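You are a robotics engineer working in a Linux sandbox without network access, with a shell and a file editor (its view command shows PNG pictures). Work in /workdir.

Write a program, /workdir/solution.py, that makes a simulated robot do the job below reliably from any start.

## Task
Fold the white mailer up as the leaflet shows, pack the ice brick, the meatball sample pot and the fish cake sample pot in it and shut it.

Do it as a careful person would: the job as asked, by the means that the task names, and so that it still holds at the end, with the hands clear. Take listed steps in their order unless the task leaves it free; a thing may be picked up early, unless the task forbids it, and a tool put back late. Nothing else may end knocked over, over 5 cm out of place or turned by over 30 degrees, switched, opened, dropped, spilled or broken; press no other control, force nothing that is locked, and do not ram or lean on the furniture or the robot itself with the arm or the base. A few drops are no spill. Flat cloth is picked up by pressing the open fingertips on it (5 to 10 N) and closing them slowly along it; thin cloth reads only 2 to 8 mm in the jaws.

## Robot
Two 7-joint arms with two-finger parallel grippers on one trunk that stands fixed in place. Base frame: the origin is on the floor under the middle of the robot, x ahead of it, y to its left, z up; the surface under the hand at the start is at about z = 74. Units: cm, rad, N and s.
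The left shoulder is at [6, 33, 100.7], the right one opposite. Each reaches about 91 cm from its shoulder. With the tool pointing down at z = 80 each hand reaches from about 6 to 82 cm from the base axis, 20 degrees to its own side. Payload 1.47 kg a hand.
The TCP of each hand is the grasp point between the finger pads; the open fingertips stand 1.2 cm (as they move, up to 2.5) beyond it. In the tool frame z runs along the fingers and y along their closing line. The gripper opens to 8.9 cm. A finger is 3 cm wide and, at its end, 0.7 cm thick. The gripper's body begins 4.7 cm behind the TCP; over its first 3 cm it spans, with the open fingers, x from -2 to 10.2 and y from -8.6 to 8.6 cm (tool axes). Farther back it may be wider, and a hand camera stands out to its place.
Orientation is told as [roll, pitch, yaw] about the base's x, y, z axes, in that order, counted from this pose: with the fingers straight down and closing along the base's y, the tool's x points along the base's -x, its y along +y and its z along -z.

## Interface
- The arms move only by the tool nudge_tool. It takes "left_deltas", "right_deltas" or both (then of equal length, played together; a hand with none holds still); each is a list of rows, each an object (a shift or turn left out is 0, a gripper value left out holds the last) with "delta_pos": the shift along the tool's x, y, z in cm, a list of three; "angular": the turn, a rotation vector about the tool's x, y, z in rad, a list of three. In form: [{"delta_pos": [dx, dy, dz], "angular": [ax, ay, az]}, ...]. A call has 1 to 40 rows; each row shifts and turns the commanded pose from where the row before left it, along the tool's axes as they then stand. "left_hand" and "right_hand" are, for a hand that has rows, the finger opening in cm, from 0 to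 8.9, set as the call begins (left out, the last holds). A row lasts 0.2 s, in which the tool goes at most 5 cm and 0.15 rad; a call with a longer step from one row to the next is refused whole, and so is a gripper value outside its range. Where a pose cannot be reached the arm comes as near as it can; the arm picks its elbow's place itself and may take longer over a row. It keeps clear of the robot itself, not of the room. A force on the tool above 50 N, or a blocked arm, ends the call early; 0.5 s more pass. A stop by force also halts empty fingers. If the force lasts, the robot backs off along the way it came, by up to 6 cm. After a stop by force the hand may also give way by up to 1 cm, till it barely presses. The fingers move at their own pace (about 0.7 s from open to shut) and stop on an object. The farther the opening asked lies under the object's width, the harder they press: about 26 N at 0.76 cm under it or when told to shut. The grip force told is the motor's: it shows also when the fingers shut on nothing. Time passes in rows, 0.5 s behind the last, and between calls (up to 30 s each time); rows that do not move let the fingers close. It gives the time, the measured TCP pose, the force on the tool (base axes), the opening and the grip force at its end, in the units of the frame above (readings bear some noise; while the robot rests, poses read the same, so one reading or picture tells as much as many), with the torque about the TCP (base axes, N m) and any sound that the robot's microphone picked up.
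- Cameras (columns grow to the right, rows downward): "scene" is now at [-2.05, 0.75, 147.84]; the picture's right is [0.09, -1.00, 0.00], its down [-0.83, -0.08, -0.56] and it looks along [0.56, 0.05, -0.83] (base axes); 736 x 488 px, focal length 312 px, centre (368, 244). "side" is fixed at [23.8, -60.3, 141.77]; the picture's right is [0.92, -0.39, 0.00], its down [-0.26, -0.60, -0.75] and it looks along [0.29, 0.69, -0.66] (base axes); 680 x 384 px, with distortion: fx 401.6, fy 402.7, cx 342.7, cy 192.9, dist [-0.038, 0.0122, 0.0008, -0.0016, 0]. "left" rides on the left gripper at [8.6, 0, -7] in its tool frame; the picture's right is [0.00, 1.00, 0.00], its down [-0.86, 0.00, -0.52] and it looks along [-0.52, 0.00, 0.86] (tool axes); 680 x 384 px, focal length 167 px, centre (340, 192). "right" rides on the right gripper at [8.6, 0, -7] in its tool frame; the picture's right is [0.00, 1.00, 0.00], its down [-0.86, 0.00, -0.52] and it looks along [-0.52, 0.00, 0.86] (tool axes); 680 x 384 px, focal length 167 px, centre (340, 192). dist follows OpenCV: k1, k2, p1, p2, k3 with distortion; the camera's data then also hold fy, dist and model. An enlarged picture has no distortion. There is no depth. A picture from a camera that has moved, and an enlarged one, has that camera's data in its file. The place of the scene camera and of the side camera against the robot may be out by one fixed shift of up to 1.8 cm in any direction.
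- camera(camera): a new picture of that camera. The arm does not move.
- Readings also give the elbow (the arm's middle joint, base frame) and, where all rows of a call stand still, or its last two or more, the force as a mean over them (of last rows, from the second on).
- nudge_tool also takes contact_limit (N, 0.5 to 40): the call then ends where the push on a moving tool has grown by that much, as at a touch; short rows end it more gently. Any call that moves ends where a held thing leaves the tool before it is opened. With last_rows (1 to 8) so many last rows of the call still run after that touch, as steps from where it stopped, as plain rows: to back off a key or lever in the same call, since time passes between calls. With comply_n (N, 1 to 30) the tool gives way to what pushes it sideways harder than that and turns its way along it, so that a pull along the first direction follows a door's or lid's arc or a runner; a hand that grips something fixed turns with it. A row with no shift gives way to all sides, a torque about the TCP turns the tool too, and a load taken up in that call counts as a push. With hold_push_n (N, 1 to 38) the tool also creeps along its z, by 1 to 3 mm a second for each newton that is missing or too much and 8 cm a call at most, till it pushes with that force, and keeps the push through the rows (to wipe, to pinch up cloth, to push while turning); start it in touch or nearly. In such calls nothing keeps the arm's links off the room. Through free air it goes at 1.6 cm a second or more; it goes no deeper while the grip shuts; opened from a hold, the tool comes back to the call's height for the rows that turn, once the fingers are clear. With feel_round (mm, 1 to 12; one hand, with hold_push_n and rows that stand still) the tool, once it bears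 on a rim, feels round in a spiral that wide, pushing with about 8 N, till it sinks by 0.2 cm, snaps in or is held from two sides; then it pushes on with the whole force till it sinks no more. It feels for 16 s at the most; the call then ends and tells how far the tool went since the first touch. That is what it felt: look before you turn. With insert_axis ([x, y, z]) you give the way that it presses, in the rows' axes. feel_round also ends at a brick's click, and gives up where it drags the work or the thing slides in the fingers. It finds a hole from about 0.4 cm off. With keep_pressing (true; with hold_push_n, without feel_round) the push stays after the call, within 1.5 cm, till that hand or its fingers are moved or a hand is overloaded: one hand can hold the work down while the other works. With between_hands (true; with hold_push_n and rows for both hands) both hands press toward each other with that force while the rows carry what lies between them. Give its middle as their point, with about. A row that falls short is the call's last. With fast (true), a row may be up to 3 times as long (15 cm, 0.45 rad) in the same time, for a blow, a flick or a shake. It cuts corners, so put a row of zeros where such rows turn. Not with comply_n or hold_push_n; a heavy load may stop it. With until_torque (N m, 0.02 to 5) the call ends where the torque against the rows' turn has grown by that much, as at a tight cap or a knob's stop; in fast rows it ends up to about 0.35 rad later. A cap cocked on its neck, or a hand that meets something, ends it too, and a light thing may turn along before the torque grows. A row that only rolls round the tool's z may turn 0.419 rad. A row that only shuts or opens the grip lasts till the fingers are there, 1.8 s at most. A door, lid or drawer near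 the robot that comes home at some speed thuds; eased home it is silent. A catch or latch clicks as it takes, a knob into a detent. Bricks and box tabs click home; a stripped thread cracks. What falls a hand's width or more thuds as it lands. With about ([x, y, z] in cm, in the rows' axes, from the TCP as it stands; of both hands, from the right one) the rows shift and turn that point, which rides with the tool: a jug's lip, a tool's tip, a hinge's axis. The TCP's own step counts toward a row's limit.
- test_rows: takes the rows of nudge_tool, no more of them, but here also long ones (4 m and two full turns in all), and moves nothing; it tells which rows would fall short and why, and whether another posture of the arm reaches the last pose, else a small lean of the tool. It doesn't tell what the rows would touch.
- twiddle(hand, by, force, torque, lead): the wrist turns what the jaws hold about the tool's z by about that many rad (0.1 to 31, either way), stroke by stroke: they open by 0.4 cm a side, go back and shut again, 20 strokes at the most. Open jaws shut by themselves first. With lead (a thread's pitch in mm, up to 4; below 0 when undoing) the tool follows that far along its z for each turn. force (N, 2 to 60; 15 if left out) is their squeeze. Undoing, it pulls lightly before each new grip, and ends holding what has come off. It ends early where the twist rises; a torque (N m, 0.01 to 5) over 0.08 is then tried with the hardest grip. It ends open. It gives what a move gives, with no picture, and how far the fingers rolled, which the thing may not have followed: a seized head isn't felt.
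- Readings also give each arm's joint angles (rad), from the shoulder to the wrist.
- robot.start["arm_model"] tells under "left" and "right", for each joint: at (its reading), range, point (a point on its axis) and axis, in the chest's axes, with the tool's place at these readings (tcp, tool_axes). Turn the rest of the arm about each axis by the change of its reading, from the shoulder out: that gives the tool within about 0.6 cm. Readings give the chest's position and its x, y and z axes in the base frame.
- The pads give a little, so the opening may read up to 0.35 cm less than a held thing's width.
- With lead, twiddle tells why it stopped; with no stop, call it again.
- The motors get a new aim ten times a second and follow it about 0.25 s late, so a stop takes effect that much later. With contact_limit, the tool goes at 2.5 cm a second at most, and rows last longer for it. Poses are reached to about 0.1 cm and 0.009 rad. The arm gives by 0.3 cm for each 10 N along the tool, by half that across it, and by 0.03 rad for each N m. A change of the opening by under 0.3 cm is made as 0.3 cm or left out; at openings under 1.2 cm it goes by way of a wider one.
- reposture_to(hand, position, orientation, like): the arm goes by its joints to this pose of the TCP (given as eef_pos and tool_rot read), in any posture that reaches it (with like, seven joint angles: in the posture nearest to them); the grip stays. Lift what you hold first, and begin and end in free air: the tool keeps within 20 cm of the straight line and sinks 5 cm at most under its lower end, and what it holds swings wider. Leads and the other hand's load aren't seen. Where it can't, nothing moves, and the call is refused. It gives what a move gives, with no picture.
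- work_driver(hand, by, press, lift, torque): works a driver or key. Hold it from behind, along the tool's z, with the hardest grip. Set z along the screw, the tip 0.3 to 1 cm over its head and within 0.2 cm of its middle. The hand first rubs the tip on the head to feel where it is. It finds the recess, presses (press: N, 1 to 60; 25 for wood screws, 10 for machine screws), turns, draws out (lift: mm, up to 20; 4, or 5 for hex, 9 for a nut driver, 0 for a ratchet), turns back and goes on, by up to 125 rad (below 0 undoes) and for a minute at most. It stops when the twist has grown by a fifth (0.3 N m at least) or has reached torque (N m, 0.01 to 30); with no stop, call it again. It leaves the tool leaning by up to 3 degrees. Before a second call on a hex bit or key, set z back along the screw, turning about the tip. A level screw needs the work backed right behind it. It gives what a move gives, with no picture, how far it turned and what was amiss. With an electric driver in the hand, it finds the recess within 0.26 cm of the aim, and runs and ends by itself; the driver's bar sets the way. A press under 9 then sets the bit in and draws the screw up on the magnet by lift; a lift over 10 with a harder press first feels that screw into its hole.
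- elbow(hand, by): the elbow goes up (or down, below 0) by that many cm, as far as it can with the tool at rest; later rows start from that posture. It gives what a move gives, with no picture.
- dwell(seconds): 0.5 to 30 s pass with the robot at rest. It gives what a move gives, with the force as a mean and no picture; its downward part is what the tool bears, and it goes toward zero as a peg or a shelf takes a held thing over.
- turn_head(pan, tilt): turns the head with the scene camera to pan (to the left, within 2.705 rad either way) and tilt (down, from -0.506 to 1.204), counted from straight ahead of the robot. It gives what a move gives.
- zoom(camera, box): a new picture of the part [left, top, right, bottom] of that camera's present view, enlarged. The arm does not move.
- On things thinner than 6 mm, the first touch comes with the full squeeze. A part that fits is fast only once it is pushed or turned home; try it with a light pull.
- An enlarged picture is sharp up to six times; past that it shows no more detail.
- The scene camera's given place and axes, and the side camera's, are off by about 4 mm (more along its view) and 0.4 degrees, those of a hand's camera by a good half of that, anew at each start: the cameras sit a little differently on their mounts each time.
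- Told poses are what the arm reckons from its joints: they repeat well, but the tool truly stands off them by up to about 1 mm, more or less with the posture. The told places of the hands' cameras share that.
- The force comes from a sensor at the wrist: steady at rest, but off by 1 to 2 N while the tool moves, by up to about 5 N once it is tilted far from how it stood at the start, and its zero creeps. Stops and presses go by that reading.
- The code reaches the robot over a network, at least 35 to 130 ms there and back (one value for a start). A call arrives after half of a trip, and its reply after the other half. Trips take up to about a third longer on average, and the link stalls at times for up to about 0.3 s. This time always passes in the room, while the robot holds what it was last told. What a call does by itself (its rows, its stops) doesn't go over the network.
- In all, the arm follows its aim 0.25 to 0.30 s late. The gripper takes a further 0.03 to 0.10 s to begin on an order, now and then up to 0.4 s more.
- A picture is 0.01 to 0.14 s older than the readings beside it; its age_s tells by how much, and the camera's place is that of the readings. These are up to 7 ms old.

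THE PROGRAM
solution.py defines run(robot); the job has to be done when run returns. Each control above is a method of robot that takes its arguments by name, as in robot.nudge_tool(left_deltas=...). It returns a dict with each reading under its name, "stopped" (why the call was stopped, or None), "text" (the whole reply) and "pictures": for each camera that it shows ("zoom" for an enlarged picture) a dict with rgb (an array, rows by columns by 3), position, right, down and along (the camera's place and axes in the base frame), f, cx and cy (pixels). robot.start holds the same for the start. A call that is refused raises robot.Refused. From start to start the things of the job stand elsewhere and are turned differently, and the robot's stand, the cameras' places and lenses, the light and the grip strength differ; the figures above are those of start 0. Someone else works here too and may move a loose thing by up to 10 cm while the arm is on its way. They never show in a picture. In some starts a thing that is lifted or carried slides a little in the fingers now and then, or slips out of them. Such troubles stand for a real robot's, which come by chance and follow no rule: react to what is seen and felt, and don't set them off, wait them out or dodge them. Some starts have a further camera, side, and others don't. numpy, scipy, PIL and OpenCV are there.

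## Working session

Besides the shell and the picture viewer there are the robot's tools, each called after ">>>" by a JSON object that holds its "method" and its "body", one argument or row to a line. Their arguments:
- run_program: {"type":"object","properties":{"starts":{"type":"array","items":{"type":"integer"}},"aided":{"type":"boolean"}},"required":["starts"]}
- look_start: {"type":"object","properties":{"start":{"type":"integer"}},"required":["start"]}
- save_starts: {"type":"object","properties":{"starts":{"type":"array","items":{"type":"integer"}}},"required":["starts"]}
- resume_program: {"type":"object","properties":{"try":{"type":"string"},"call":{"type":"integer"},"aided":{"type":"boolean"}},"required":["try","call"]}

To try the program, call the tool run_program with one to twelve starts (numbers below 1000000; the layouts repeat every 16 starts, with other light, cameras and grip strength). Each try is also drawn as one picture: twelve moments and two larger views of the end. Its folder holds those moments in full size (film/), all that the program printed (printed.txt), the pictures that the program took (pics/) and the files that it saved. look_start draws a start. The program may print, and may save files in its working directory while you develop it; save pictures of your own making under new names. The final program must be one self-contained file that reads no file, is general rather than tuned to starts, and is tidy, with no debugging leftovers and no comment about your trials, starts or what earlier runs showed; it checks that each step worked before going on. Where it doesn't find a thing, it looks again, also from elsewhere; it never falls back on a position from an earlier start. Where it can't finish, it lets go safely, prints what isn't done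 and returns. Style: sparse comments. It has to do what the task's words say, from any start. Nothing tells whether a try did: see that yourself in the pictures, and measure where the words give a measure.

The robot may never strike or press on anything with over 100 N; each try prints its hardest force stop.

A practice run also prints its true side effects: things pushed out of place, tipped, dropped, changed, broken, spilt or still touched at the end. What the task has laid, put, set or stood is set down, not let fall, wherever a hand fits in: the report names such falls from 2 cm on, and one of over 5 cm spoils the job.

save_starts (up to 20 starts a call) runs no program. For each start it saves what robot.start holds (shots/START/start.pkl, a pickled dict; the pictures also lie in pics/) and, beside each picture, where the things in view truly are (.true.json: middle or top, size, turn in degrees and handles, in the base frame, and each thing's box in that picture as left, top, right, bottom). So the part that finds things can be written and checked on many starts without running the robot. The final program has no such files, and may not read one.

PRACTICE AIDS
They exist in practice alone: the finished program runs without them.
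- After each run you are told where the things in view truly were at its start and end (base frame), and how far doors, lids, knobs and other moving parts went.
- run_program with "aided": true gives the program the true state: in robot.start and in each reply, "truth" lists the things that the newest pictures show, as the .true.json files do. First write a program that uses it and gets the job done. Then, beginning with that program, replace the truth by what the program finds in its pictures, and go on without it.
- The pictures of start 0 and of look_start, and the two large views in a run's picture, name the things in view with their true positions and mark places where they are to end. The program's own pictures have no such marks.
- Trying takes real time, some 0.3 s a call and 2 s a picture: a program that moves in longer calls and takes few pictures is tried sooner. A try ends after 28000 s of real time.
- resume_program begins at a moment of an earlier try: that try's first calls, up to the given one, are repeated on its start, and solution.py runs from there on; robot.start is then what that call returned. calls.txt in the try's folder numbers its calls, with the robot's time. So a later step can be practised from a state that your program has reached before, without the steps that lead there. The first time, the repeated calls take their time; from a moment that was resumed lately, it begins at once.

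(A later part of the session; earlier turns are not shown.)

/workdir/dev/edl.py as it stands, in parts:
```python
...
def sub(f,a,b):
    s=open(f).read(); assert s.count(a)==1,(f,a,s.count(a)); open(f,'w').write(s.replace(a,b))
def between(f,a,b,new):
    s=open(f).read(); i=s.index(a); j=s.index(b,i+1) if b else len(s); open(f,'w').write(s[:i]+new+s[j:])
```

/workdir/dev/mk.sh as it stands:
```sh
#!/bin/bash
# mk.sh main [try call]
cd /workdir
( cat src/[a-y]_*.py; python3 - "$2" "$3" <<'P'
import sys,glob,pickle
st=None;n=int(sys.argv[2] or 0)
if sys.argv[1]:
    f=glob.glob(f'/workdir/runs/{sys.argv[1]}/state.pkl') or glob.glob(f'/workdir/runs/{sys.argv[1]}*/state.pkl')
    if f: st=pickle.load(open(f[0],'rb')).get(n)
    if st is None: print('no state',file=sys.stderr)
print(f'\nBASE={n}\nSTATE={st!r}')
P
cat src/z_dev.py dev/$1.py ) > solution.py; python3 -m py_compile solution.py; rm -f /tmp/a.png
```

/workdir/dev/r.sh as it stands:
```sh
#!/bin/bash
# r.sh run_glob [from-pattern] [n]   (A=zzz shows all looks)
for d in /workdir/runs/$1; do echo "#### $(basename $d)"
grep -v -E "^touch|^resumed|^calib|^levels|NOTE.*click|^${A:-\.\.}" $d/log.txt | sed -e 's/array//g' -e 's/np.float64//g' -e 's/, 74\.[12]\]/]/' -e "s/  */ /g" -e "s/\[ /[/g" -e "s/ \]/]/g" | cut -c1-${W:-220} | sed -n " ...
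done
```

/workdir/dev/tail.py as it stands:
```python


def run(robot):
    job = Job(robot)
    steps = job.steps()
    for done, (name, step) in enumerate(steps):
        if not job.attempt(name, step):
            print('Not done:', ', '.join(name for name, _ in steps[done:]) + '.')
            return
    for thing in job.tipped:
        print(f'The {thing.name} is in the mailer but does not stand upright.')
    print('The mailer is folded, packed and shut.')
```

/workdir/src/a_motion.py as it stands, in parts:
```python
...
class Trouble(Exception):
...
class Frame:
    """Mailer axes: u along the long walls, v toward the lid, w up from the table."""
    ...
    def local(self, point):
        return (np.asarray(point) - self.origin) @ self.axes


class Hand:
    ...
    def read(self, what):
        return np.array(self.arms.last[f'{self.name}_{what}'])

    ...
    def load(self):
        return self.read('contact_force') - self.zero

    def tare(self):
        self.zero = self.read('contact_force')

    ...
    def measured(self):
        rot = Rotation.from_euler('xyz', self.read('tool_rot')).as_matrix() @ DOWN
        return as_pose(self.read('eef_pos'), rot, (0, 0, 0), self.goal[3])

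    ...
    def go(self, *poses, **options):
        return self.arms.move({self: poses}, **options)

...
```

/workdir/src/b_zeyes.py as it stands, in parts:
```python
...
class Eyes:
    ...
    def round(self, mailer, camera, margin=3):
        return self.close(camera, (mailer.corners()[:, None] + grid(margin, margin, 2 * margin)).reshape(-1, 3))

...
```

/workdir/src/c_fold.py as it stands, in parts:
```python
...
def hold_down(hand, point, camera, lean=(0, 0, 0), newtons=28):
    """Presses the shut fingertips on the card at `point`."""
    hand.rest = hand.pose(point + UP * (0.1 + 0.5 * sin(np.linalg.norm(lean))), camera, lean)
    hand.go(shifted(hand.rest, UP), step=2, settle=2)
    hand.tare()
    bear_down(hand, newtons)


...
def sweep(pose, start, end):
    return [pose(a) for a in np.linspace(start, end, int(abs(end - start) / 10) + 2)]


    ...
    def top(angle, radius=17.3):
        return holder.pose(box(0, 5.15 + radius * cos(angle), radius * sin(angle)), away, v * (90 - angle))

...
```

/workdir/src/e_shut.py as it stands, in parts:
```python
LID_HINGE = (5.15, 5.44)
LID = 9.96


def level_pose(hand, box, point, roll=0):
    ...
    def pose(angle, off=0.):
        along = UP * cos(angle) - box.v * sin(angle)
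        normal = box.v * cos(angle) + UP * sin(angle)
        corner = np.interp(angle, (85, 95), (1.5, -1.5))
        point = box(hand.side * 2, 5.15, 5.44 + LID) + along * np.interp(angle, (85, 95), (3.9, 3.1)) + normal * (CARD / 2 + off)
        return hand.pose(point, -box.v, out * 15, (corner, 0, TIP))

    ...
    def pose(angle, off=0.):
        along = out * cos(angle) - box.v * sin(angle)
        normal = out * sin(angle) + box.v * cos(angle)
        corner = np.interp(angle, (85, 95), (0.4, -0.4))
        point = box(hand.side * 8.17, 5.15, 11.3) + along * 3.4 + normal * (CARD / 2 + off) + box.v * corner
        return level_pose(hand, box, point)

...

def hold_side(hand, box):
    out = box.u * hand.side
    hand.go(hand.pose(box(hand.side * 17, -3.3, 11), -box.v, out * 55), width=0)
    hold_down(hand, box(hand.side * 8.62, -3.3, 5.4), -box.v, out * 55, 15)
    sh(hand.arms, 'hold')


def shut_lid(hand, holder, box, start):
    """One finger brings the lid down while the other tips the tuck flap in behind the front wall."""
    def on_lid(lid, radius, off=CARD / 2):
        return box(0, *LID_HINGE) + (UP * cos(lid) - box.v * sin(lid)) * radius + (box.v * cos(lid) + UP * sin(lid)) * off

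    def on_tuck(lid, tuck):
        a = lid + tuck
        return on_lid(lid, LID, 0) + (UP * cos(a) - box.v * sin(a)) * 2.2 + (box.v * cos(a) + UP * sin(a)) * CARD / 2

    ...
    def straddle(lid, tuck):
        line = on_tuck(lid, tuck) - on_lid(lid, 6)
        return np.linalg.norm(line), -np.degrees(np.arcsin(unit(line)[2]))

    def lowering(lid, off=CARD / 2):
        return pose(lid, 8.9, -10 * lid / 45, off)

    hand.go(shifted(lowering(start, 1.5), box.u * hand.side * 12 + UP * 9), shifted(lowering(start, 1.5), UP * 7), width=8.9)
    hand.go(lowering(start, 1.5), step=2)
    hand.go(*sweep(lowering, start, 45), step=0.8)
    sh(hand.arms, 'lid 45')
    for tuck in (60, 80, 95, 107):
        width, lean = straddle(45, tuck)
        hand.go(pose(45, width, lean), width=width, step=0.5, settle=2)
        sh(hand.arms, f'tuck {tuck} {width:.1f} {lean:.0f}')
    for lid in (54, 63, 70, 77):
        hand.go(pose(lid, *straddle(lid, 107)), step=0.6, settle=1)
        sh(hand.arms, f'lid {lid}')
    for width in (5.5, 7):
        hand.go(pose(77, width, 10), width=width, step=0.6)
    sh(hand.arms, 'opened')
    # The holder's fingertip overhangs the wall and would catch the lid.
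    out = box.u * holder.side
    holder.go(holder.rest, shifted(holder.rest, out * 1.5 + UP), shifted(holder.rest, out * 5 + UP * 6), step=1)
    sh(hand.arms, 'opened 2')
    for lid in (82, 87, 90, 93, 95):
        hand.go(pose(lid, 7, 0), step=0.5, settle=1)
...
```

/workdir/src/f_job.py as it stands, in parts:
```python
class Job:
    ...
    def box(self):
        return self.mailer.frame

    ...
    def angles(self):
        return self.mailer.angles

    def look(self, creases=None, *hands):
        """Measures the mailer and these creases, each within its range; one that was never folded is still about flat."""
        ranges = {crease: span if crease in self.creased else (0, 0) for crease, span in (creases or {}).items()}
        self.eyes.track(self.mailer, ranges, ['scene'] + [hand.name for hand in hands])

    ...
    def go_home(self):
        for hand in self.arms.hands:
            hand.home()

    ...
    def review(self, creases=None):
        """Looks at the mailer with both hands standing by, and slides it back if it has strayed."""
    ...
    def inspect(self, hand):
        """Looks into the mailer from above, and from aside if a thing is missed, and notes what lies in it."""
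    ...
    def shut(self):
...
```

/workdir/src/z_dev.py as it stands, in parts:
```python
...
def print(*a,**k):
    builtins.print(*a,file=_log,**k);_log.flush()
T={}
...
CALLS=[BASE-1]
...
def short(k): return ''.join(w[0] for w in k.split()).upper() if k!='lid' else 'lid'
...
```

>>> {"method": "resume_program", "body": {
  "try": "093_start5016",
  "call": 478,
  "aided": true
}}

```text
start 5016: the program ran to its end; ended at 855 s after 3 calls; force stops 0; side effects: sample box lid is still touched; sample box left side is still touched; sample box left roll is still touched; picture: runs/098_start5016/film.png
truly, at the start (base frame, cm): white mailer middle [51.5, 2.0, 74.1], turned 57.0 degrees; ice brick middle [62.5, -19.9, 75.0], turned -37.0 degrees; white mailer inside top [51.1, 2.2, 74.3], turned 57.0 degrees; meatball sample pot middle [67.3, 25.5, 75.1], turned 176.0 degrees; fish cake sample pot middle [41.1, 28.0, 75.1], turned 156.0 degrees; white mailer left wall top middle [43.4, -10.7, 74.1], turned to -0.0 degrees (shut 90.0, open 0.0); white mailer left inner wall middle [41.9, -13.1, 74.1], turned to 0.0 degrees (shut 90.0, open 0.0); white mailer left outer wall middle [45.0, -8.2, 74.1], turned to -0.0 degrees (shut 90.0, open 0.0); white mailer left front ear middle [51.9, -11.6, 74.1], turned to -0.0 degrees (shut 90.0, open 0.0); white mailer left back ear middle [39.0, -3.4, 74.1], turned to 0.0 degrees (shut 90.0, open 0.0); white mailer right lid wing middle [43.8, 18.8, 74.1], turned to 0.0 degrees (shut 90.0, open 0.0); white mailer right back ear middle [51.0, 15.5, 74.1], turned to 0.0 degrees (shut 90.0, open 0.0); white mailer right inner wall middle [61.1, 17.0, 74.1], turned to 0.0 degrees (shut 90.0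, open 0.0); white mailer right wall top middle [59.5, 14.6, 74.1], turned to -0.0 degrees (shut 90.0, open 0.0); white mailer front wall middle [58.0, -2.2, 74.1], turned to 0.0 degrees (shut 90.0, open 0.0); white mailer right outer wall middle [57.9, 12.1, 74.1], turned to -0.0 degrees (shut 90.0, open 0.0)
truly, at the end (base frame, cm): white mailer middle [46.5, -0.4, 74.1], turned 90.0 degrees; ice brick middle [46.4, -4.8, 75.3], turned -89.0 degrees; white mailer inside top [46.1, -0.4, 74.3], turned 90.0 degrees; meatball sample pot middle [43.9, 1.4, 75.4], turned -155.0 degrees; fish cake sample pot middle [47.9, 3.7, 75.4], turned 156.0 degrees; white mailer tuck flap middle [50.2, -0.5, 85.9], turned to 74.4 degrees (shut 90.0, open 0.0); white mailer left wall top middle [46.5, -9.5, 79.5], turned to 89.1 degrees (shut 90.0, open 0.0); white mailer left lid wing middle [46.2, -8.5, 82.0], turned to 93.5 degrees (shut 90.0, open 0.0); white mailer left front ear middle [49.4, -9.5, 76.6], turned to 89.4 degrees (shut 90.0, open 0.0); white mailer lid middle [44.8, -0.4, 83.2], turned to 39.7 degrees (shut 90.0, open 0.0); white mailer left outer wall middle [46.5, -9.8, 76.8], turned to 89.5 degrees (shut 90.0, open 0.0); white mailer left inner wall middle [46.5, -9.1, 76.9], turned to 90.2 degrees (shut 90.0, open 0.0); white mailer left back ear middle [43.6, -9.4, 76.6], turned to 89.4 degrees (shut 90.0, open 0.0); white mailer front wall middle [51.7, -0.5, 76.8], turned to 90.3 degrees (shut 90.0, open 0.0); white mailer right lid wing middle [46.4, 7.7, 82.0], turned to 91.0 degrees (shut 90.0, open 0.0); white mailer right wall top middle [46.6, 8.6, 79.5], turned to 88.8 degrees (shut 90.0, open 0.0)
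truly, parts that move: white mailer left wall top turns from 90 (shut) to 0 (open) degrees: -0 at the start, -0 to 99.2 on the way, 89.1 at the end; white mailer left inner wall turns from 90 (shut) to 0 (open) degrees: 0 at the start, 0 to 108.9 on the way, 90.2 at the end; white mailer left outer wall turns from 90 (shut) to 0 (open) degrees: -0 at the start, -0 to 90.5 on the way, 89.5 at the end; white mailer left front ear turns from 90 (shut) to 0 (open) degrees: -0 at the start, -0 to 159.4 on the way, 89.4 at the end; white mailer left back ear turns from 90 (shut) to 0 (open) degrees: 0 at the start, -25.7 to 152 on the way, 89.4 at the end; white mailer right lid wing turns from 90 (shut) to 0 (open) degrees: 0 at the start, 0 to 154.5 on the way, 91 at the end; white mailer right back ear turns from 90 (shut) to 0 (open) degrees: 0 at the start, -25.7 to 157.1 on the way, 89.4 at the end; white mailer right inner wall turns from 90 (shut) to 0 (open) degrees: 0 at the start, 0 to 107.3 on the way, 90.4 at the end
```

```bash
cd /workdir && A=zzz W=460 dev/r.sh '09[78]*'
```

```text
#### 097_start5016
488 start L [2. 0. 2.] w4.20 R [-0. -1. 15.] lid=55 TF=100 LLW=93 RLW=91 FW=91 [49.2, 0.5] 90.0 l [0.08 -1.84 9.1] r [-8.62 -3.25 5.73]
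[51.04 0.58 83.2 270.22 0.01 -2.64] [52.45 -8.12 79.83 -178.98 55.64 0.32] {'white mailer': ([49.2, 0.5], None, 488), 'front wall': ([54.3, 0.6, 76.8], 90.6, 488), 'lid': ([48.1, 0.5, 82.3], 54.8, 488), 'tuck flap': ([53.2, 0.6, 83.1], 99.5, 488)}
#### 098_start5016
488 start L [-2. 1. 3.] w8.87 R [-0. -1. 16.] lid=40 TF=74 LLW=94 RLW=91 FW=90 [46.5, -0.4] 90.0 l [-0.07 -3.51 9.41] r [-8.93 -3.25 5.71]
[50.01 -0.47 83.51 270.33 0.06 -9.8] [49.75 -9.33 79.81 -179.26 55.81 -0.09] {'white mailer': ([46.5, -0.4], None, 488), 'front wall': ([51.7, -0.5, 76.8], 90.3, 488), 'lid': ([44.8, -0.4, 83.2], 39.7, 488), 'tuck flap': ([50.2, -0.5, 85.9], 74.4, 488)}
```

```bash
cd /workdir && cat > /tmp/e1.py <<'P'
exec(open('/workdir/dev/edl.py').read())
f='e_shut'
import inspect
print(inspect.getsource(sub) if False else open('/workdir/dev/edl.py').read())
P
python3 /tmp/e1.py; grep -n "def shut" -A16 src/f_job.py
```

```text
import re
def sub(f,a,b):
    s=open(f).read(); assert s.count(a)==1,(f,a,s.count(a)); open(f,'w').write(s.replace(a,b))
def between(f,a,b,new):
    s=open(f).read(); i=s.index(a); j=s.index(b,i+1) if b else len(s); open(f,'w').write(s[:i]+new+s[j:])

454:    def shut(self):
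455-        left, right = self.arms.hands
456-        for _ in range(3):
457-            self.review({'lid': (-9, 66), 'tuck': (45, 100)})
458-            if self.angles['lid'] > 85:
459-                return self.go_home()
460-            hold_side(right, self.box)
461-            self.look({'lid': (-9, 66)}, left)
462-            self.creased.add('lid')
463-            shut_lid(left, right, self.box, self.angles['lid'])
464-            self.angles.update(lid=91, tuck=88)
465-        raise Trouble('the lid does not stay shut')
466-
467-    def withdraw(self):
468-        for action in (Hand.back_off, Hand.home):
469-            for hand in self.arms.hands:
470-                with contextlib.suppress(Trouble):
```

```bash
cd /workdir && cat > /tmp/e1.py <<'P'
exec(open('/workdir/dev/edl.py').read())
f='/workdir/src/e_shut.py'
between(f,'def hold_side','def shut_lid','''def hold_side(hand, box):
    """Bears on a side wall's top. Fingers that lie nearly level get a good footing there and still let the wing pass."""
    out = box.u * hand.side
    hand.go(hand.pose(box(hand.side * 17, -3.3, 11), -box.v, out * 72), width=0)
    hold_down(hand, box(hand.side * 8.5, -3.3, 5.45), -box.v, out * 72, 15)
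    sh(hand.arms, 'hold')


''')
sub(f,'''    hand.go(lowering(start, 1.5), step=2)
    hand.go(*sweep(lowering, start, 45), step=0.8)
    sh(hand.arms, 'lid 45')
    for tuck in (60, 80, 95, 107):
''','''    hand.go(lowering(start, 1.5), step=2, settle=2)
    hand.tare()
    hand.go(*sweep(lowering, start, 45), step=0.8)
    sh(hand.arms, 'lid 45')
    if holder.load[2] < 5:
        raise Trouble('the mailer slid from under the fingers')
    for tuck in (60, 80, 97, TUCKED):
''')
sub(f,'''straddle(lid, 107)), step=0.6, settle=1)
        sh(hand.arms, f'lid {lid}')
''','''straddle(lid, TUCKED)), step=0.6, settle=1)
        sh(hand.arms, f'lid {lid}')
        if hand.load[2] > 15:
            raise Trouble('the lid catches on a wall')
''')
sub(f,'LID = 9.96\n','LID = 9.96\nTUCKED = 115  # the fold at which the tuck flap passes well behind the front wall\n')
f='/workdir/src/f_job.py'
between(f,'    def shut(self):','    def withdraw','''    def shut(self):
        left, right = self.arms.hands
        creases = {'lid': (-9, 66), 'tuck': (45, 100)}
        for _ in range(3):
            self.review(creases)
            if self.angles['lid'] > 85:
                return self.go_home()
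            if 'lid' in self.creased:
                self.angles.update(lid=35, tuck=74)
                self.review(creases)
            hold_side(right, self.box)
            self.look({'lid': creases['lid']}, left)
            self.creased.add('lid')
            shut_lid(left, right, self.box, self.angles['lid'])
            self.angles.update(lid=91, tuck=88)
        raise Trouble('the lid does not stay shut')

''')
P
python3 /tmp/e1.py
cat > dev/sh4.py <<'P'
VERBOSE=False;CHEAT=False;STOP=None
DU,DV,DZ=0,0,0
def sh(A,tag='',only=None):
    if 'lid' in T and tag.split()[0] in ('hold','lid','opened','released') or tag.startswith('tuck 11'):
        m=T['white mailer'];F=Frame(*m['centre'],m['yaw'])
        print(CALLS[0],tag,'L',A.left.read('contact_force').round(0),'w%.2f'%A.left.width,'R',A.right.read('contact_force').round(0),' '.join('%s=%.0f%s'%(short(k),T[k]['now'],'' if T[k]['call']==CALLS[0] else '?') for k in('lid','tuck flap','left lid wing','right lid wing')),m['centre'],m['yaw'],'l',F.local(A.left.measured()[:3]).round(2),'r',F.local(A.right.measured()[:3]).round(2))
_hs,_sl=hold_side,shut_lid
N=[0]
def off(b,u,v,z): return Frame(*b(u,v,z),b.yaw) if N[0]==0 else b
def hold_side(h,b): return _hs(h,off(b,DU,0,0))
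def shut_lid(h,g,b,s):
    b=off(b,0,DV,DZ);N[0]+=1
    return _sl(h,g,b,s)
P
cat > dev/inj.sh <<'P'
#!/bin/bash
cd /workdir; sed -i "s/^DU,DV,DZ=.*/DU,DV,DZ=$1/" dev/sh4.py; dev/mk.sh sh4 $2 $3
P
chmod +x dev/inj.sh; dev/inj.sh -0.25,-0.25,0 094_start3032 456
```

```text
(no output)
```

>>> {"method": "resume_program", "body": {
  "try": "094_start3032",
  "call": 456,
  "aided": true
}}

```text
start 3032: the program ran to its end; ended at 878 s after 63 calls; force stops 0; side effects: none; picture: runs/099_start3032/film.png
truly, at the start (base frame, cm): white mailer middle [51.5, 2.0, 74.1], turned 57.0 degrees; ice brick middle [62.5, -19.9, 75.0], turned -37.0 degrees; white mailer inside top [51.1, 2.2, 74.3], turned 57.0 degrees; meatball sample pot middle [67.2, 25.5, 75.1], turned 176.0 degrees; fish cake sample pot middle [41.1, 28.1, 75.1], turned 156.0 degrees; white mailer left inner wall middle [41.9, -13.1, 74.1], turned to 0.0 degrees (shut 90.0, open 0.0); white mailer left wall top middle [43.4, -10.7, 74.1], turned to -0.0 degrees (shut 90.0, open 0.0); white mailer left outer wall middle [45.0, -8.1, 74.1], turned to -0.0 degrees (shut 90.0, open 0.0); white mailer right lid wing middle [43.8, 18.8, 74.1], turned to 0.0 degrees (shut 90.0, open 0.0); white mailer left front ear middle [51.9, -11.6, 74.1], turned to -0.0 degrees (shut 90.0, open 0.0); white mailer lid middle [38.4, 10.3, 74.1], turned to -0.0 degrees (shut 90.0, open 0.0); white mailer right back ear middle [51.0, 15.6, 74.1], turned to 0.0 degrees (shut 90.0, open 0.0); white mailer left back ear middle [39.0, -3.4, 74.1], turned to 0.0 degrees (shut 90.0, open 0.0); white mailer tuck flap middle [32.3, 14.2, 74.1], turned to -0.0 degrees (shut 90.0, open 0.0); white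 mailer back wall middle [44.9, 6.2, 74.1], turned to -0.0 degrees (shut 90.0, open 0.0); white mailer right outer wall middle [57.9, 12.1, 74.1], turned to -0.0 degrees (shut 90.0, open 0.0)
truly, at the end (base frame, cm): white mailer middle [50.1, 0.2, 74.1], turned 90.0 degrees; ice brick middle [49.9, -4.4, 75.3], turned -90.0 degrees; white mailer inside top [49.7, 0.2, 74.3], turned 90.0 degrees; meatball sample pot middle [47.5, 1.7, 75.4], turned -139.0 degrees; fish cake sample pot middle [51.5, 4.0, 75.4], turned 156.0 degrees; white mailer right wall top middle [50.2, 9.2, 79.5], turned to 88.1 degrees (shut 90.0, open 0.0); white mailer left wall top middle [50.1, -8.9, 79.4], turned to 90.9 degrees (shut 90.0, open 0.0); white mailer right back ear middle [47.3, 9.2, 76.6], turned to 89.4 degrees (shut 90.0, open 0.0); white mailer left back ear middle [47.3, -8.8, 76.6], turned to 89.4 degrees (shut 90.0, open 0.0); white mailer right outer wall middle [50.2, 9.5, 76.8], turned to 89.5 degrees (shut 90.0, open 0.0); white mailer left outer wall middle [50.1, -9.2, 76.8], turned to 89.5 degrees (shut 90.0, open 0.0); white mailer right inner wall middle [50.2, 8.8, 76.9], turned to 91.1 degrees (shut 90.0, open 0.0); white mailer right lid wing middle [50.1, 8.2, 77.3], turned to 93.9 degrees (shut 90.0, open 0.0); white mailer left inner wall middle [50.1, -8.5, 76.9], turned to 88.3 degrees (shut 90.0, open 0.0); white mailer left lid wing middle [50.1, -7.9, 77.3], turned to 94.6 degrees (shut 90.0, open 0.0); white mailer right front ear middle [53.1, 9.2, 76.7], turned to 89.4 degrees (shut 90.0, open 0.0)
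truly, parts that move: white mailer left inner wall turns from 90 (shut) to 0 (open) degrees: 0 at the start, 0 to 108.6 on the way, 88.3 at the end; white mailer left wall top turns from 90 (shut) to 0 (open) degrees: -0 at the start, -0 to 99.3 on the way, 90.9 at the end; white mailer left outer wall turns from 90 (shut) to 0 (open) degrees: -0 at the start, -0 to 90.5 on the way, 89.5 at the end; white mailer right lid wing turns from 90 (shut) to 0 (open) degrees: 0 at the start, 0 to 158.2 on the way, 93.9 at the end; white mailer left front ear turns from 90 (shut) to 0 (open) degrees: -0 at the start, -0 to 153.4 on the way, 89.4 at the end; white mailer lid turns from 90 (shut) to 0 (open) degrees: -0 at the start, -0.8 to 91.2 on the way, 91.2 at the end; white mailer right back ear turns from 90 (shut) to 0 (open) degrees: 0 at the start, -24.8 to 158.9 on the way, 89.4 at the end; white mailer left back ear turns from 90 (shut) to 0 (open) degrees: 0 at the start, -24.8 to 157 on the way, 89.4 at the end
```

```bash
cd /workdir && A=zzz W=260 dev/r.sh '099*'
```

```text
#### 099_start3032
== lid:456 
.. 460 look [45.69 -0.53] 90.7 q=0.72 err [-0.11 -0.13] -0.3 lid=2(1?)[17/38] TF=74(75)[142/146] 
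463 hold L [0. 0. 0.] w1.41 R [2. 2. 16.] lid=1 TF=75 LLW=95 RLW=94 [45.8, -0.4] 91.0 l [20.92 -3.92 17.84] r [-9.01 -3.18 5.81]
.. 465 look [45.69 -0.5] 90.8 q=0.74 err [-0.11 -0.1] -0.2 lid=1(1)[13/36] 
468 lid 45 L [-1. 0. -0.] w8.89 R [1. 1. 2.] lid=2 TF=75 LLW=95 RLW=94 [49.9, 0.1] 91.0 l [-0.54 0.34 9.17] r [-9.63 1.26 5.16]
Trying to shut the lid: the mailer slid from under the fingers.
!! 484 look [49.87 -0.01] 90.6 q=0.68 err [-0.03 -0.11] -0.4 lid=3(2?)[18/38] TF=74(75)[137/146] 
.. 488 look [49.79 -0.01] 90.8 q=0.70 err [-0.11 -0.11] -0.2 lid=2(2?)[18/34] TF=74(75)[84/88] 
491 hold L [0. 0. -0.] w8.89 R [1. 1. 16.] lid=2 TF=75 LLW=95 RLW=94 [49.9, 0.1] 91.0 l [20.85 -4.09 17.92] r [-8.53 -3.18 6.01]
.. 493 look [49.79 0.05] 90.9 q=0.72 err [-0.11 -0.05] -0.1 lid=2(2)[13/36] 
496 lid 45 L [-2. 1. 4.] w8.89 R [1. 1. 15.] lid=40 TF=74 LLW=95 RLW=94 [49.9, 0.1] 91.0 l [-0.09 -3.51 9.44] r [-8.54 -3.18 6.]
500 tuck 115 3.8 -10 L [2. 1. 4.] w3.88 R [1. 1. 15.] lid=43 TF=111 LLW=95 RLW=94 [50.0, 0.2] 90.0 l [-0.18 -0.95 10.24] r [-8.58 -3.21 6.]
501 lid 54 L [2. 1. 3.] w3.88 R [1. 1. 15.] lid=50 TF=113 LLW=95 RLW=94 [50.0, 0.2] 90.0 l [-0.19 -1.47 9.23] r [-8.58 -3.21 6.]
502 lid 63 L [2. 1. 4.] w3.91 R [1. 1. 15.] lid=58 TF=115 LLW=95 RLW=94 [50.0, 0.2] 90.0 l [-0.17 -1.92 8.17] r [-8.58 -3.2 6.]
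503 lid 70 L [2. 0. 4.] w3.91 R [1. 1. 15.] lid=66 TF=114 LLW=95 RLW=94 [50.0, 0.2] 90.0 l [-0.17 -2.24 7.22] r [-8.57 -3.2 6.]
504 lid 77 L [3. -0. 4.] w3.95 R [1. 1. 15.] lid=73 TF=114 LLW=95 RLW=94 [50.0, 0.2] 90.0 l [-0.16 -2.41 6.33] r [-8.57 -3.2 6.]
506 opened L [-2. 0. 2.] w6.99 R [1. 1. 15.] lid=73 TF=102 LLW=95 RLW=94 [50.0, 0.2] 90.0 l [-0.1 -3.77 5.73] r [-8.57 -3.19 6.]
507 opened 2 L [-0. 0. 2.] w6.99 R [0. 1. 2.] lid=73 TF=102 LLW=95 RLW=94 [50.0, 0.2] 90.0 l [-0.14 -3.84 5.74] r [-13.67 -3.31 11.94]
508 lid 82 L [1. 0. 2.] w6.95 R [0. 1. 2.] lid=78 TF=99 LLW=95 RLW=94 [50.1, 0.2] 90.0 l [-0.15 -4.09 5.87] r [-13.65 -3.2 11.91]
509 lid 87 L [-0. 0. 2.] w6.99 R [0. 1. 2.] lid=84 TF=95 LLW=95 RLW=94 [50.1, 0.2] 90.0 l [-0.15 -4.17 5.28] r [-13.64 -3.2 11.92]
510 lid 90 L [-2. 1. 4.] w6.99 R [0. 1. 2.] lid=87 TF=92 LLW=95 RLW=94 [50.1, 0.2] 90.0 l [-0.16 -4.21 4.99] r [-13.64 -3.2 11.92]
511 lid 93 L [-2. 1. 4.] w7.03 R [0. 1. 2.] lid=90 TF=90 LLW=95 RLW=94 [50.1, 0.2] 90.0 l [-0.17 -4.3 4.72] r [-13.64 -3.2 11.92]
512 lid 95 L [-2. 1. 4.] w7.03 R [0. 1. 2.] lid=91 TF=88 LLW=95 RLW=94 [50.1, 0.2] 90.0 l [-0.2 -4.4 4.58] r [-13.64 -3.2 11.92]
513 released L [0. 0. -0.] w6.95 R [1. 1. 2.] lid=91 TF=88 LLW=95 RLW=94 [50.1, 0.2] 90.0 l [-0.1 -4.43 12.38] r [-13.64 -3.21 11.91]
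.. 517 look [50.08 0.07] 90.0 q=0.65 err [-0.02 -0.13] -0.0 lid=92(91?)[89/120] TF=84(88?)[32/64] 
DONE 877.6
```

```bash
cd /workdir && dev/inj.sh 0.55,-0.25,0 094_start3032 456
```

```text
(no output)
```

>>> {"method": "resume_program", "body": {
  "try": "094_start3032",
  "call": 456,
  "aided": true
}}

```text
start 3032: the program ran to its end; ended at 846 s after 37 calls; force stops 0; side effects: none; picture: runs/100_start3032/film.png
truly, at the start (base frame, cm): white mailer middle [51.5, 2.0, 74.1], turned 57.0 degrees; ice brick middle [62.5, -19.9, 75.0], turned -37.0 degrees; white mailer inside top [51.1, 2.2, 74.3], turned 57.0 degrees; meatball sample pot middle [67.2, 25.5, 75.1], turned 176.0 degrees; fish cake sample pot middle [41.1, 28.1, 75.1], turned 156.0 degrees; white mailer left inner wall middle [41.9, -13.1, 74.1], turned to 0.0 degrees (shut 90.0, open 0.0); white mailer left wall top middle [43.4, -10.7, 74.1], turned to -0.0 degrees (shut 90.0, open 0.0); white mailer left outer wall middle [45.0, -8.1, 74.1], turned to -0.0 degrees (shut 90.0, open 0.0); white mailer right lid wing middle [43.8, 18.8, 74.1], turned to 0.0 degrees (shut 90.0, open 0.0); white mailer left front ear middle [51.9, -11.6, 74.1], turned to -0.0 degrees (shut 90.0, open 0.0); white mailer lid middle [38.4, 10.3, 74.1], turned to -0.0 degrees (shut 90.0, open 0.0); white mailer right back ear middle [51.0, 15.6, 74.1], turned to 0.0 degrees (shut 90.0, open 0.0); white mailer left back ear middle [39.0, -3.4, 74.1], turned to 0.0 degrees (shut 90.0, open 0.0); white mailer tuck flap middle [32.3, 14.2, 74.1], turned to -0.0 degrees (shut 90.0, open 0.0); white mailer back wall middle [44.9, 6.2, 74.1], turned to -0.0 degrees (shut 90.0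, open 0.0); white mailer right outer wall middle [57.9, 12.1, 74.1], turned to -0.0 degrees (shut 90.0, open 0.0)
truly, at the end (base frame, cm): white mailer middle [46.7, 0.1, 74.1], turned 86.0 degrees; ice brick middle [46.3, -4.4, 75.3], turned -94.0 degrees; white mailer inside top [46.3, 0.1, 74.3], turned 86.0 degrees; meatball sample pot middle [44.4, 1.8, 75.4], turned -143.0 degrees; fish cake sample pot middle [48.5, 3.8, 75.4], turned 151.0 degrees; white mailer left wall top middle [46.1, -8.9, 79.5], turned to 86.8 degrees (shut 90.0, open 0.0); white mailer right wall top middle [47.4, 9.0, 79.5], turned to 88.2 degrees (shut 90.0, open 0.0); white mailer left outer wall middle [46.0, -9.3, 76.8], turned to 89.5 degrees (shut 90.0, open 0.0); white mailer right outer wall middle [47.4, 9.4, 76.8], turned to 89.5 degrees (shut 90.0, open 0.0); white mailer left inner wall middle [46.1, -8.6, 76.9], turned to 92.4 degrees (shut 90.0, open 0.0); white mailer left lid wing middle [46.1, -8.0, 77.3], turned to 94.7 degrees (shut 90.0, open 0.0); white mailer right inner wall middle [47.4, 8.7, 76.9], turned to 91.0 degrees (shut 90.0, open 0.0); white mailer right lid wing middle [47.3, 8.1, 77.3], turned to 93.9 degrees (shut 90.0, open 0.0); white mailer left front ear middle [49.0, -9.2, 76.7], turned to 89.4 degrees (shut 90.0, open 0.0); white mailer right front ear middle [50.4, 8.8, 76.7], turned to 89.4 degrees (shut 90.0, open 0.0)
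truly, parts that move: white mailer left inner wall turns from 90 (shut) to 0 (open) degrees: 0 at the start, 0 to 92.4 on the way, 92.4 at the end; white mailer left wall top turns from 90 (shut) to 0 (open) degrees: -0 at the start, -0 to 86.8 on the way, 86.8 at the end; white mailer left outer wall turns from 90 (shut) to 0 (open) degrees: -0 at the start, -0 to 89.5 on the way, 89.5 at the end; white mailer right lid wing turns from 90 (shut) to 0 (open) degrees: 0 at the start, 0 to 94 on the way, 93.9 at the end; white mailer left front ear turns from 90 (shut) to 0 (open) degrees: -0 at the start, -0 to 89.4 on the way, 89.4 at the end; white mailer lid turns from 90 (shut) to 0 (open) degrees: -0 at the start, -0 to 91.2 on the way, 91.2 at the end; white mailer right back ear turns from 90 (shut) to 0 (open) degrees: 0 at the start, 0 to 89.4 on the way, 89.4 at the end; white mailer left back ear turns from 90 (shut) to 0 (open) degrees: 0 at the start, 0 to 89.5 on the way, 89.4 at the end
```

```bash
cd /workdir && A=zzz W=260 dev/r.sh '100*'
```

```text
#### 100_start3032
== lid:456 
.. 460 look [45.7 -0.53] 90.8 q=0.72 err [-0.1 -0.13] -0.2 lid=2(1?)[19/38] TF=74(75)[144/146] 
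464 hold L [0. 0. -0.] w1.41 R [-1. -0. 17.] lid=1 TF=74 LLW=95 RLW=94 [45.8, -0.4] 91.0 l [20.93 -3.89 17.93] r [-8.22 -3.2 6.38]
.. 466 look [45.75 -0.49] 91.0 q=0.74 err [-0.05 -0.09] 0.0 lid=1(1)[15/36] 
469 lid 45 L [-2. 1. 2.] w8.89 R [1. 1. 13.] lid=40 TF=74 LLW=95 RLW=94 [46.2, -0.2] 89.0 l [-0.21 -3.45 9.42] r [-8.25 -3.11 6.36]
471 STOP stopped in row 3 (left hand): the held thing left the tool; the commanded pose is now the measured o
474 tuck 115 3.8 -10 L [3. 1. 3.] w3.88 R [2. -0. 12.] lid=40 TF=123 LLW=95 RLW=94 [46.8, 0.0] 85.0 l [-0.44 -0.31 10.27] r [-8.26 -3.09 6.36]
475 lid 54 L [2. 1. 4.] w3.91 R [2. -0. 12.] lid=47 TF=124 LLW=95 RLW=94 [46.8, 0.0] 85.0 l [-0.47 -0.92 9.31] r [-8.26 -3.09 6.36]
476 lid 63 L [2. -1. 5.] w3.95 R [1. 0. 12.] lid=56 TF=124 LLW=95 RLW=94 [46.7, 0.0] 86.0 l [-0.45 -1.47 8.23] r [-8.3 -3. 6.39]
477 lid 70 L [3. -1. 5.] w3.95 R [1. 0. 12.] lid=63 TF=124 LLW=95 RLW=94 [46.7, 0.0] 86.0 l [-0.41 -1.75 7.35] r [-8.29 -2.99 6.39]
478 lid 77 L [3. -2. 6.] w3.95 R [0. 1. 12.] lid=70 TF=124 LLW=98 RLW=94 [46.6, 0.0] 86.0 l [-0.39 -1.98 6.47] r [-8.27 -3.07 6.39]
480 opened L [-2. 0. 2.] w7.07 R [1. 0. 12.] lid=72 TF=102 LLW=102 RLW=94 [46.6, 0.0] 86.0 l [-0.21 -3.39 5.75] r [-8.26 -3.08 6.39]
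481 opened 2 L [-0. -0. 2.] w7.03 R [1. 1. 2.] lid=72 TF=102 LLW=95 RLW=94 [46.7, 0.0] 86.0 l [-0.21 -3.34 5.75] r [-13.28 -3.41 11.91]
482 lid 82 L [0. -0. 3.] w7.03 R [0. 1. 2.] lid=76 TF=100 LLW=95 RLW=94 [46.7, 0.0] 86.0 l [-0.22 -3.63 5.91] r [-13.27 -3.41 11.87]
483 lid 87 L [0. -0. 3.] w7.03 R [0. 1. 2.] lid=83 TF=96 LLW=95 RLW=94 [46.7, 0.0] 86.0 l [-0.22 -3.74 5.38] r [-13.27 -3.41 11.88]
484 lid 90 L [-1. 0. 4.] w7.07 R [0. 1. 2.] lid=86 TF=94 LLW=95 RLW=94 [46.7, 0.0] 86.0 l [-0.23 -3.81 5.09] r [-13.27 -3.4 11.88]
485 lid 93 L [-2. 0. 4.] w7.07 R [0. 1. 2.] lid=90 TF=90 LLW=95 RLW=94 [46.7, 0.1] 86.0 l [-0.3 -3.9 4.71] r [-13.37 -3.4 11.88]
486 lid 95 L [-2. 0. 5.] w7.11 R [0. 1. 2.] lid=91 TF=88 LLW=95 RLW=94 [46.7, 0.1] 86.0 l [-0.29 -3.97 4.61] r [-13.37 -3.4 11.88]
487 released L [-0. 0. -0.] w6.99 R [0. 1. 2.] lid=91 TF=88 LLW=95 RLW=94 [46.7, 0.1] 86.0 l [-0.24 -4.03 12.4] r [-13.35 -3.41 11.87]
.. 491 look [46.56 -0.09] 86.2 q=0.70 err [-0.14 -0.19] 0.2 lid=91(91)[107/121] TF=83(88?)[32/64] 
DONE 845.7
```

```bash
cd /workdir && python3 - <<'P'
s=open('dev/sh4.py').read()
s=s.replace("def hold_side(h,b): return _hs(h,off(b,DU,0,0))","""def hold_side(h,b):
    b=off(b,DU,0,0);_hs(h,b);print('hold in own frame: rest',b.local(h.rest[:3]),'goal',b.local(h.goal[:3]),'measured',b.local(h.measured()[:3]),h.measured()[3:]-h.rest[3:],h.load,h.read('joint angles'))""")
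open('dev/sh4.py','w').write(s)
P
dev/inj.sh 0,-0.3,0 094_start5016 485
```

```text
(no output)
```

>>> {"method": "resume_program", "body": {
  "try": "093_start5016",
  "call": 465,
  "aided": true
}}

```text
start 5016: the program ran to its end; ended at 885 s after 35 calls; force stops 0; side effects: none; picture: runs/101_start5016/film.png
truly, at the start (base frame, cm): white mailer middle [51.5, 2.0, 74.1], turned 57.0 degrees; ice brick middle [62.5, -19.9, 75.0], turned -37.0 degrees; white mailer inside top [51.1, 2.2, 74.3], turned 57.0 degrees; meatball sample pot middle [67.3, 25.5, 75.1], turned 176.0 degrees; fish cake sample pot middle [41.1, 28.0, 75.1], turned 156.0 degrees; white mailer left wall top middle [43.4, -10.7, 74.1], turned to -0.0 degrees (shut 90.0, open 0.0); white mailer left inner wall middle [41.9, -13.1, 74.1], turned to 0.0 degrees (shut 90.0, open 0.0); white mailer left outer wall middle [45.0, -8.2, 74.1], turned to -0.0 degrees (shut 90.0, open 0.0); white mailer left front ear middle [51.9, -11.6, 74.1], turned to -0.0 degrees (shut 90.0, open 0.0); white mailer left back ear middle [39.0, -3.4, 74.1], turned to 0.0 degrees (shut 90.0, open 0.0); white mailer right lid wing middle [43.8, 18.8, 74.1], turned to 0.0 degrees (shut 90.0, open 0.0); white mailer right back ear middle [51.0, 15.5, 74.1], turned to 0.0 degrees (shut 90.0, open 0.0); white mailer right inner wall middle [61.1, 17.0, 74.1], turned to 0.0 degrees (shut 90.0, open 0.0); white mailer right wall top middle [59.5, 14.6, 74.1], turned to -0.0 degrees (shut 90.0, open 0.0); white mailer front wall middle [58.0, -2.2, 74.1], turned to 0.0 degrees (shut 90.0, open 0.0); white mailer right outer wall middle [57.9, 12.1, 74.1], turned to -0.0 degrees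 (shut 90.0, open 0.0)
truly, at the end (base frame, cm): white mailer middle [46.9, -0.3, 74.1], turned 88.0 degrees; ice brick middle [46.6, -4.7, 75.3], turned -91.0 degrees; white mailer inside top [46.5, -0.3, 74.3], turned 88.0 degrees; meatball sample pot middle [44.3, 1.6, 75.4], turned -156.0 degrees; fish cake sample pot middle [48.3, 3.7, 75.4], turned 155.0 degrees; white mailer left wall top middle [46.6, -9.3, 79.4], turned to 93.8 degrees (shut 90.0, open 0.0); white mailer right wall top middle [47.3, 8.7, 79.5], turned to 88.7 degrees (shut 90.0, open 0.0); white mailer left back ear middle [43.7, -9.2, 76.6], turned to 89.4 degrees (shut 90.0, open 0.0); white mailer left outer wall middle [46.6, -9.7, 76.8], turned to 89.5 degrees (shut 90.0, open 0.0); white mailer right back ear middle [44.4, 8.8, 76.6], turned to 89.4 degrees (shut 90.0, open 0.0); white mailer left inner wall middle [46.6, -9.0, 76.8], turned to 85.4 degrees (shut 90.0, open 0.0); white mailer right outer wall middle [47.3, 9.0, 76.8], turned to 89.5 degrees (shut 90.0, open 0.0); white mailer left lid wing middle [46.6, -8.4, 77.3], turned to 93.5 degrees (shut 90.0, open 0.0); white mailer left front ear middle [49.5, -9.4, 76.7], turned to 89.4 degrees (shut 90.0, open 0.0); white mailer right inner wall middle [47.3, 8.3, 76.9], turned to 90.5 degrees (shut 90.0, open 0.0); white mailer right lid wing middle [47.2, 7.8, 77.3], turned to 91.0 degrees (shut 90.0, open 0.0)
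truly, parts that move: white mailer left wall top turns from 90 (shut) to 0 (open) degrees: -0 at the start, -0 to 99.2 on the way, 93.8 at the end; white mailer left inner wall turns from 90 (shut) to 0 (open) degrees: 0 at the start, 0 to 108.9 on the way, 85.4 at the end; white mailer left outer wall turns from 90 (shut) to 0 (open) degrees: -0 at the start, -0 to 90.5 on the way, 89.5 at the end; white mailer left front ear turns from 90 (shut) to 0 (open) degrees: -0 at the start, -0 to 159.4 on the way, 89.4 at the end; white mailer left back ear turns from 90 (shut) to 0 (open) degrees: 0 at the start, -25.7 to 152 on the way, 89.4 at the end; white mailer right lid wing turns from 90 (shut) to 0 (open) degrees: 0 at the start, 0 to 154.5 on the way, 91 at the end; white mailer right back ear turns from 90 (shut) to 0 (open) degrees: 0 at the start, -25.7 to 157.1 on the way, 89.4 at the end; white mailer right inner wall turns from 90 (shut) to 0 (open) degrees: 0 at the start, 0 to 107.3 on the way, 90.5 at the end
```

```bash
cd /workdir && A=zzz W=260 dev/r.sh '101*'
```

```text
#### 101_start5016
== lid:485 
.. 489 look [46.41 -0.56] 90.4 q=0.66 err [0.01 -0.06] 0.4 lid=2(1?)[16/38] TF=74(74)[139/146] 
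492 hold L [0. 0. 0.] w1.41 R [0. -1. 15.] lid=1 TF=74 LLW=94 RLW=91 [46.4, -0.5] 90.0 l [21.16 -3.75 17.92] r [-8.42 -3.19 5.91]
hold in own frame: rest [-8.5 -3.3 6.03] goal [-8.65 -3.02 5.34] measured [-8.38 -3.13 6.] [-0.16 0.77 -0.88] [0.5 0.2 14.6] [0.24 0.56 -0.25 2.19 1.53 1.41 -1.16]
.. 494 look [46.43 -0.5] 90.4 q=0.69 err [0.03 0.] 0.4 lid=2(1)[14/36] 
497 lid 45 L [-2. 0. 3.] w8.87 R [1. -1. 14.] lid=42 TF=74 LLW=94 RLW=91 [46.5, -0.4] 90.0 l [0.18 -3.7 9.32] r [-8.53 -3.09 5.87]
501 tuck 115 3.8 -10 L [3. 1. 4.] w3.88 R [1. -1. 14.] lid=45 TF=112 LLW=94 RLW=91 [46.7, -0.3] 88.0 l [0.11 -1. 10.17] r [-8.51 -3.18 5.86]
502 lid 54 L [3. -0. 4.] w3.91 R [1. -0. 14.] lid=52 TF=113 LLW=94 RLW=91 [46.7, -0.3] 88.0 l [0.1 -1.64 9.17] r [-8.51 -3.18 5.86]
503 lid 63 L [3. -0. 4.] w3.91 R [0. -1. 14.] lid=60 TF=114 LLW=94 RLW=91 [46.7, -0.3] 88.0 l [0.08 -2.09 8.1] r [-8.5 -3.17 5.88]
504 lid 70 L [3. -0. 4.] w3.91 R [0. -1. 14.] lid=67 TF=114 LLW=94 RLW=91 [46.7, -0.3] 88.0 l [0.11 -2.34 7.2] r [-8.5 -3.17 5.88]
505 lid 77 L [3. -0. 4.] w3.91 R [0. -0. 14.] lid=74 TF=113 LLW=94 RLW=91 [46.7, -0.3] 88.0 l [0.13 -2.51 6.26] r [-8.5 -3.17 5.88]
507 opened L [-2. 0. 2.] w7.12 R [0. -1. 14.] lid=73 TF=102 LLW=94 RLW=91 [46.8, -0.3] 88.0 l [0.19 -3.76 5.73] r [-8.52 -3.07 5.88]
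508 opened 2 L [-1. 0. 3.] w7.09 R [0. -1. 0.] lid=74 TF=101 LLW=94 RLW=91 [46.9, -0.3] 88.0 l [0.23 -3.77 5.71] r [-13.53 -3.14 11.79]
509 lid 82 L [-0. 1. 3.] w7.09 R [-0. -1. 0.] lid=79 TF=98 LLW=94 RLW=91 [46.9, -0.3] 88.0 l [0.24 -4.12 5.81] r [-13.49 -3.14 11.77]
510 lid 87 L [-1. 0. 2.] w7.09 R [0. -1. 0.] lid=85 TF=94 LLW=94 RLW=91 [46.9, -0.3] 88.0 l [0.24 -4.19 5.27] r [-13.5 -3.14 11.77]
511 lid 90 L [-2. 1. 4.] w7.12 R [0. -1. 0.] lid=88 TF=92 LLW=94 RLW=91 [46.9, -0.3] 88.0 l [0.21 -4.29 5.01] r [-13.5 -3.14 11.77]
512 lid 93 L [-2. 0. 3.] w7.09 R [-0. -1. 1.] lid=90 TF=89 LLW=94 RLW=91 [46.9, -0.3] 88.0 l [0.23 -4.48 4.75] r [-13.5 -3.14 11.77]
513 lid 95 L [-3. 1. 6.] w7.16 R [0. -1. 0.] lid=91 TF=88 LLW=94 RLW=91 [46.9, -0.3] 88.0 l [0.22 -4.53 4.63] r [-13.5 -3.13 11.78]
514 released L [-0. 1. 0.] w7.05 R [0. -1. 0.] lid=91 TF=88 LLW=94 RLW=91 [46.9, -0.3] 88.0 l [0.24 -4.55 12.38] r [-13.49 -3.14 11.77]
.. 518 look [46.97 -0.43] 87.8 q=0.64 err [0.07 -0.13] -0.2 lid=92(91?)[107/120] TF=84(88?)[27/64] 
DONE 885.3
```

```bash
cd /workdir && cat dev/final.sh && dev/final.sh && cp solution.py dev/final_v7.py.txt && wc solution.py && grep -n "print(\|sh(" solution.py; diff dev/final_v6.py.txt solution.py
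```

```text
#!/bin/bash
cd /workdir
cat src/[a-y]_*.py dev/tail.py | grep -v -E "^\s+sh\(|^\s+print\('(touch|resumed|edge|park|levels|packed)'" > solution.py
python3 -m py_compile solution.py && wc -l solution.py
1711 solution.py
 1711  9504 78678 solution.py
1369:                print(f'The {thing.name} slipped out of the fingers.')
1697:                print(f'Trying to {name}: {trouble}.')
1707:            print('Not done:', ', '.join(name for name, _ in steps[done:]) + '.')
1710:        print(f'The {thing.name} is in the mailer but does not stand upright.')
1711:    print('The mailer is folded, packed and shut.')
1083a1084
> TUCKED = 115  # the fold at which the tuck flap passes well behind the front wall
1152a1154
>     """Bears on a side wall's top. Fingers that lie nearly level get a good footing there and still let the wing pass."""
1154,1155c1156,1157
<     hand.go(hand.pose(box(hand.side * 17, -3.3, 11), -box.v, out * 55), width=0)
<     hold_down(hand, box(hand.side * 8.62, -3.3, 5.4), -box.v, out * 55, 15)
---
>     hand.go(hand.pose(box(hand.side * 17, -3.3, 11), -box.v, out * 72), width=0)
>     hold_down(hand, box(hand.side * 8.5, -3.3, 5.45), -box.v, out * 72, 15)
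1179c1181,1182
<     hand.go(lowering(start, 1.5), step=2)
---
>     hand.go(lowering(start, 1.5), step=2, settle=2)
>     hand.tare()
1181c1184,1186
<     for tuck in (60, 80, 95, 107):
---
>     if holder.load[2] < 5:
>         raise Trouble('the mailer slid from under the fingers')
>     for tuck in (60, 80, 97, TUCKED):
1185c1190,1192
<         hand.go(pose(lid, *straddle(lid, 107)), step=0.6, settle=1)
---
>         hand.go(pose(lid, *straddle(lid, TUCKED)), step=0.6, settle=1)
>         if hand.load[2] > 15:
>             raise Trouble('the lid catches on a wall')
1645a1653
>         creases = {'lid': (-9, 66), 'tuck': (45, 100)}
1647c1655
<             self.review({'lid': (-9, 66), 'tuck': (45, 100)})
---
>             self.review(creases)
1649a1658,1660
>             if 'lid' in self.creased:
>                 self.angles.update(lid=35, tuck=74)
>                 self.review(creases)
1651c1662
<             self.look({'lid': (-9, 66)}, left)
---
>             self.look({'lid': creases['lid']}, left)
```

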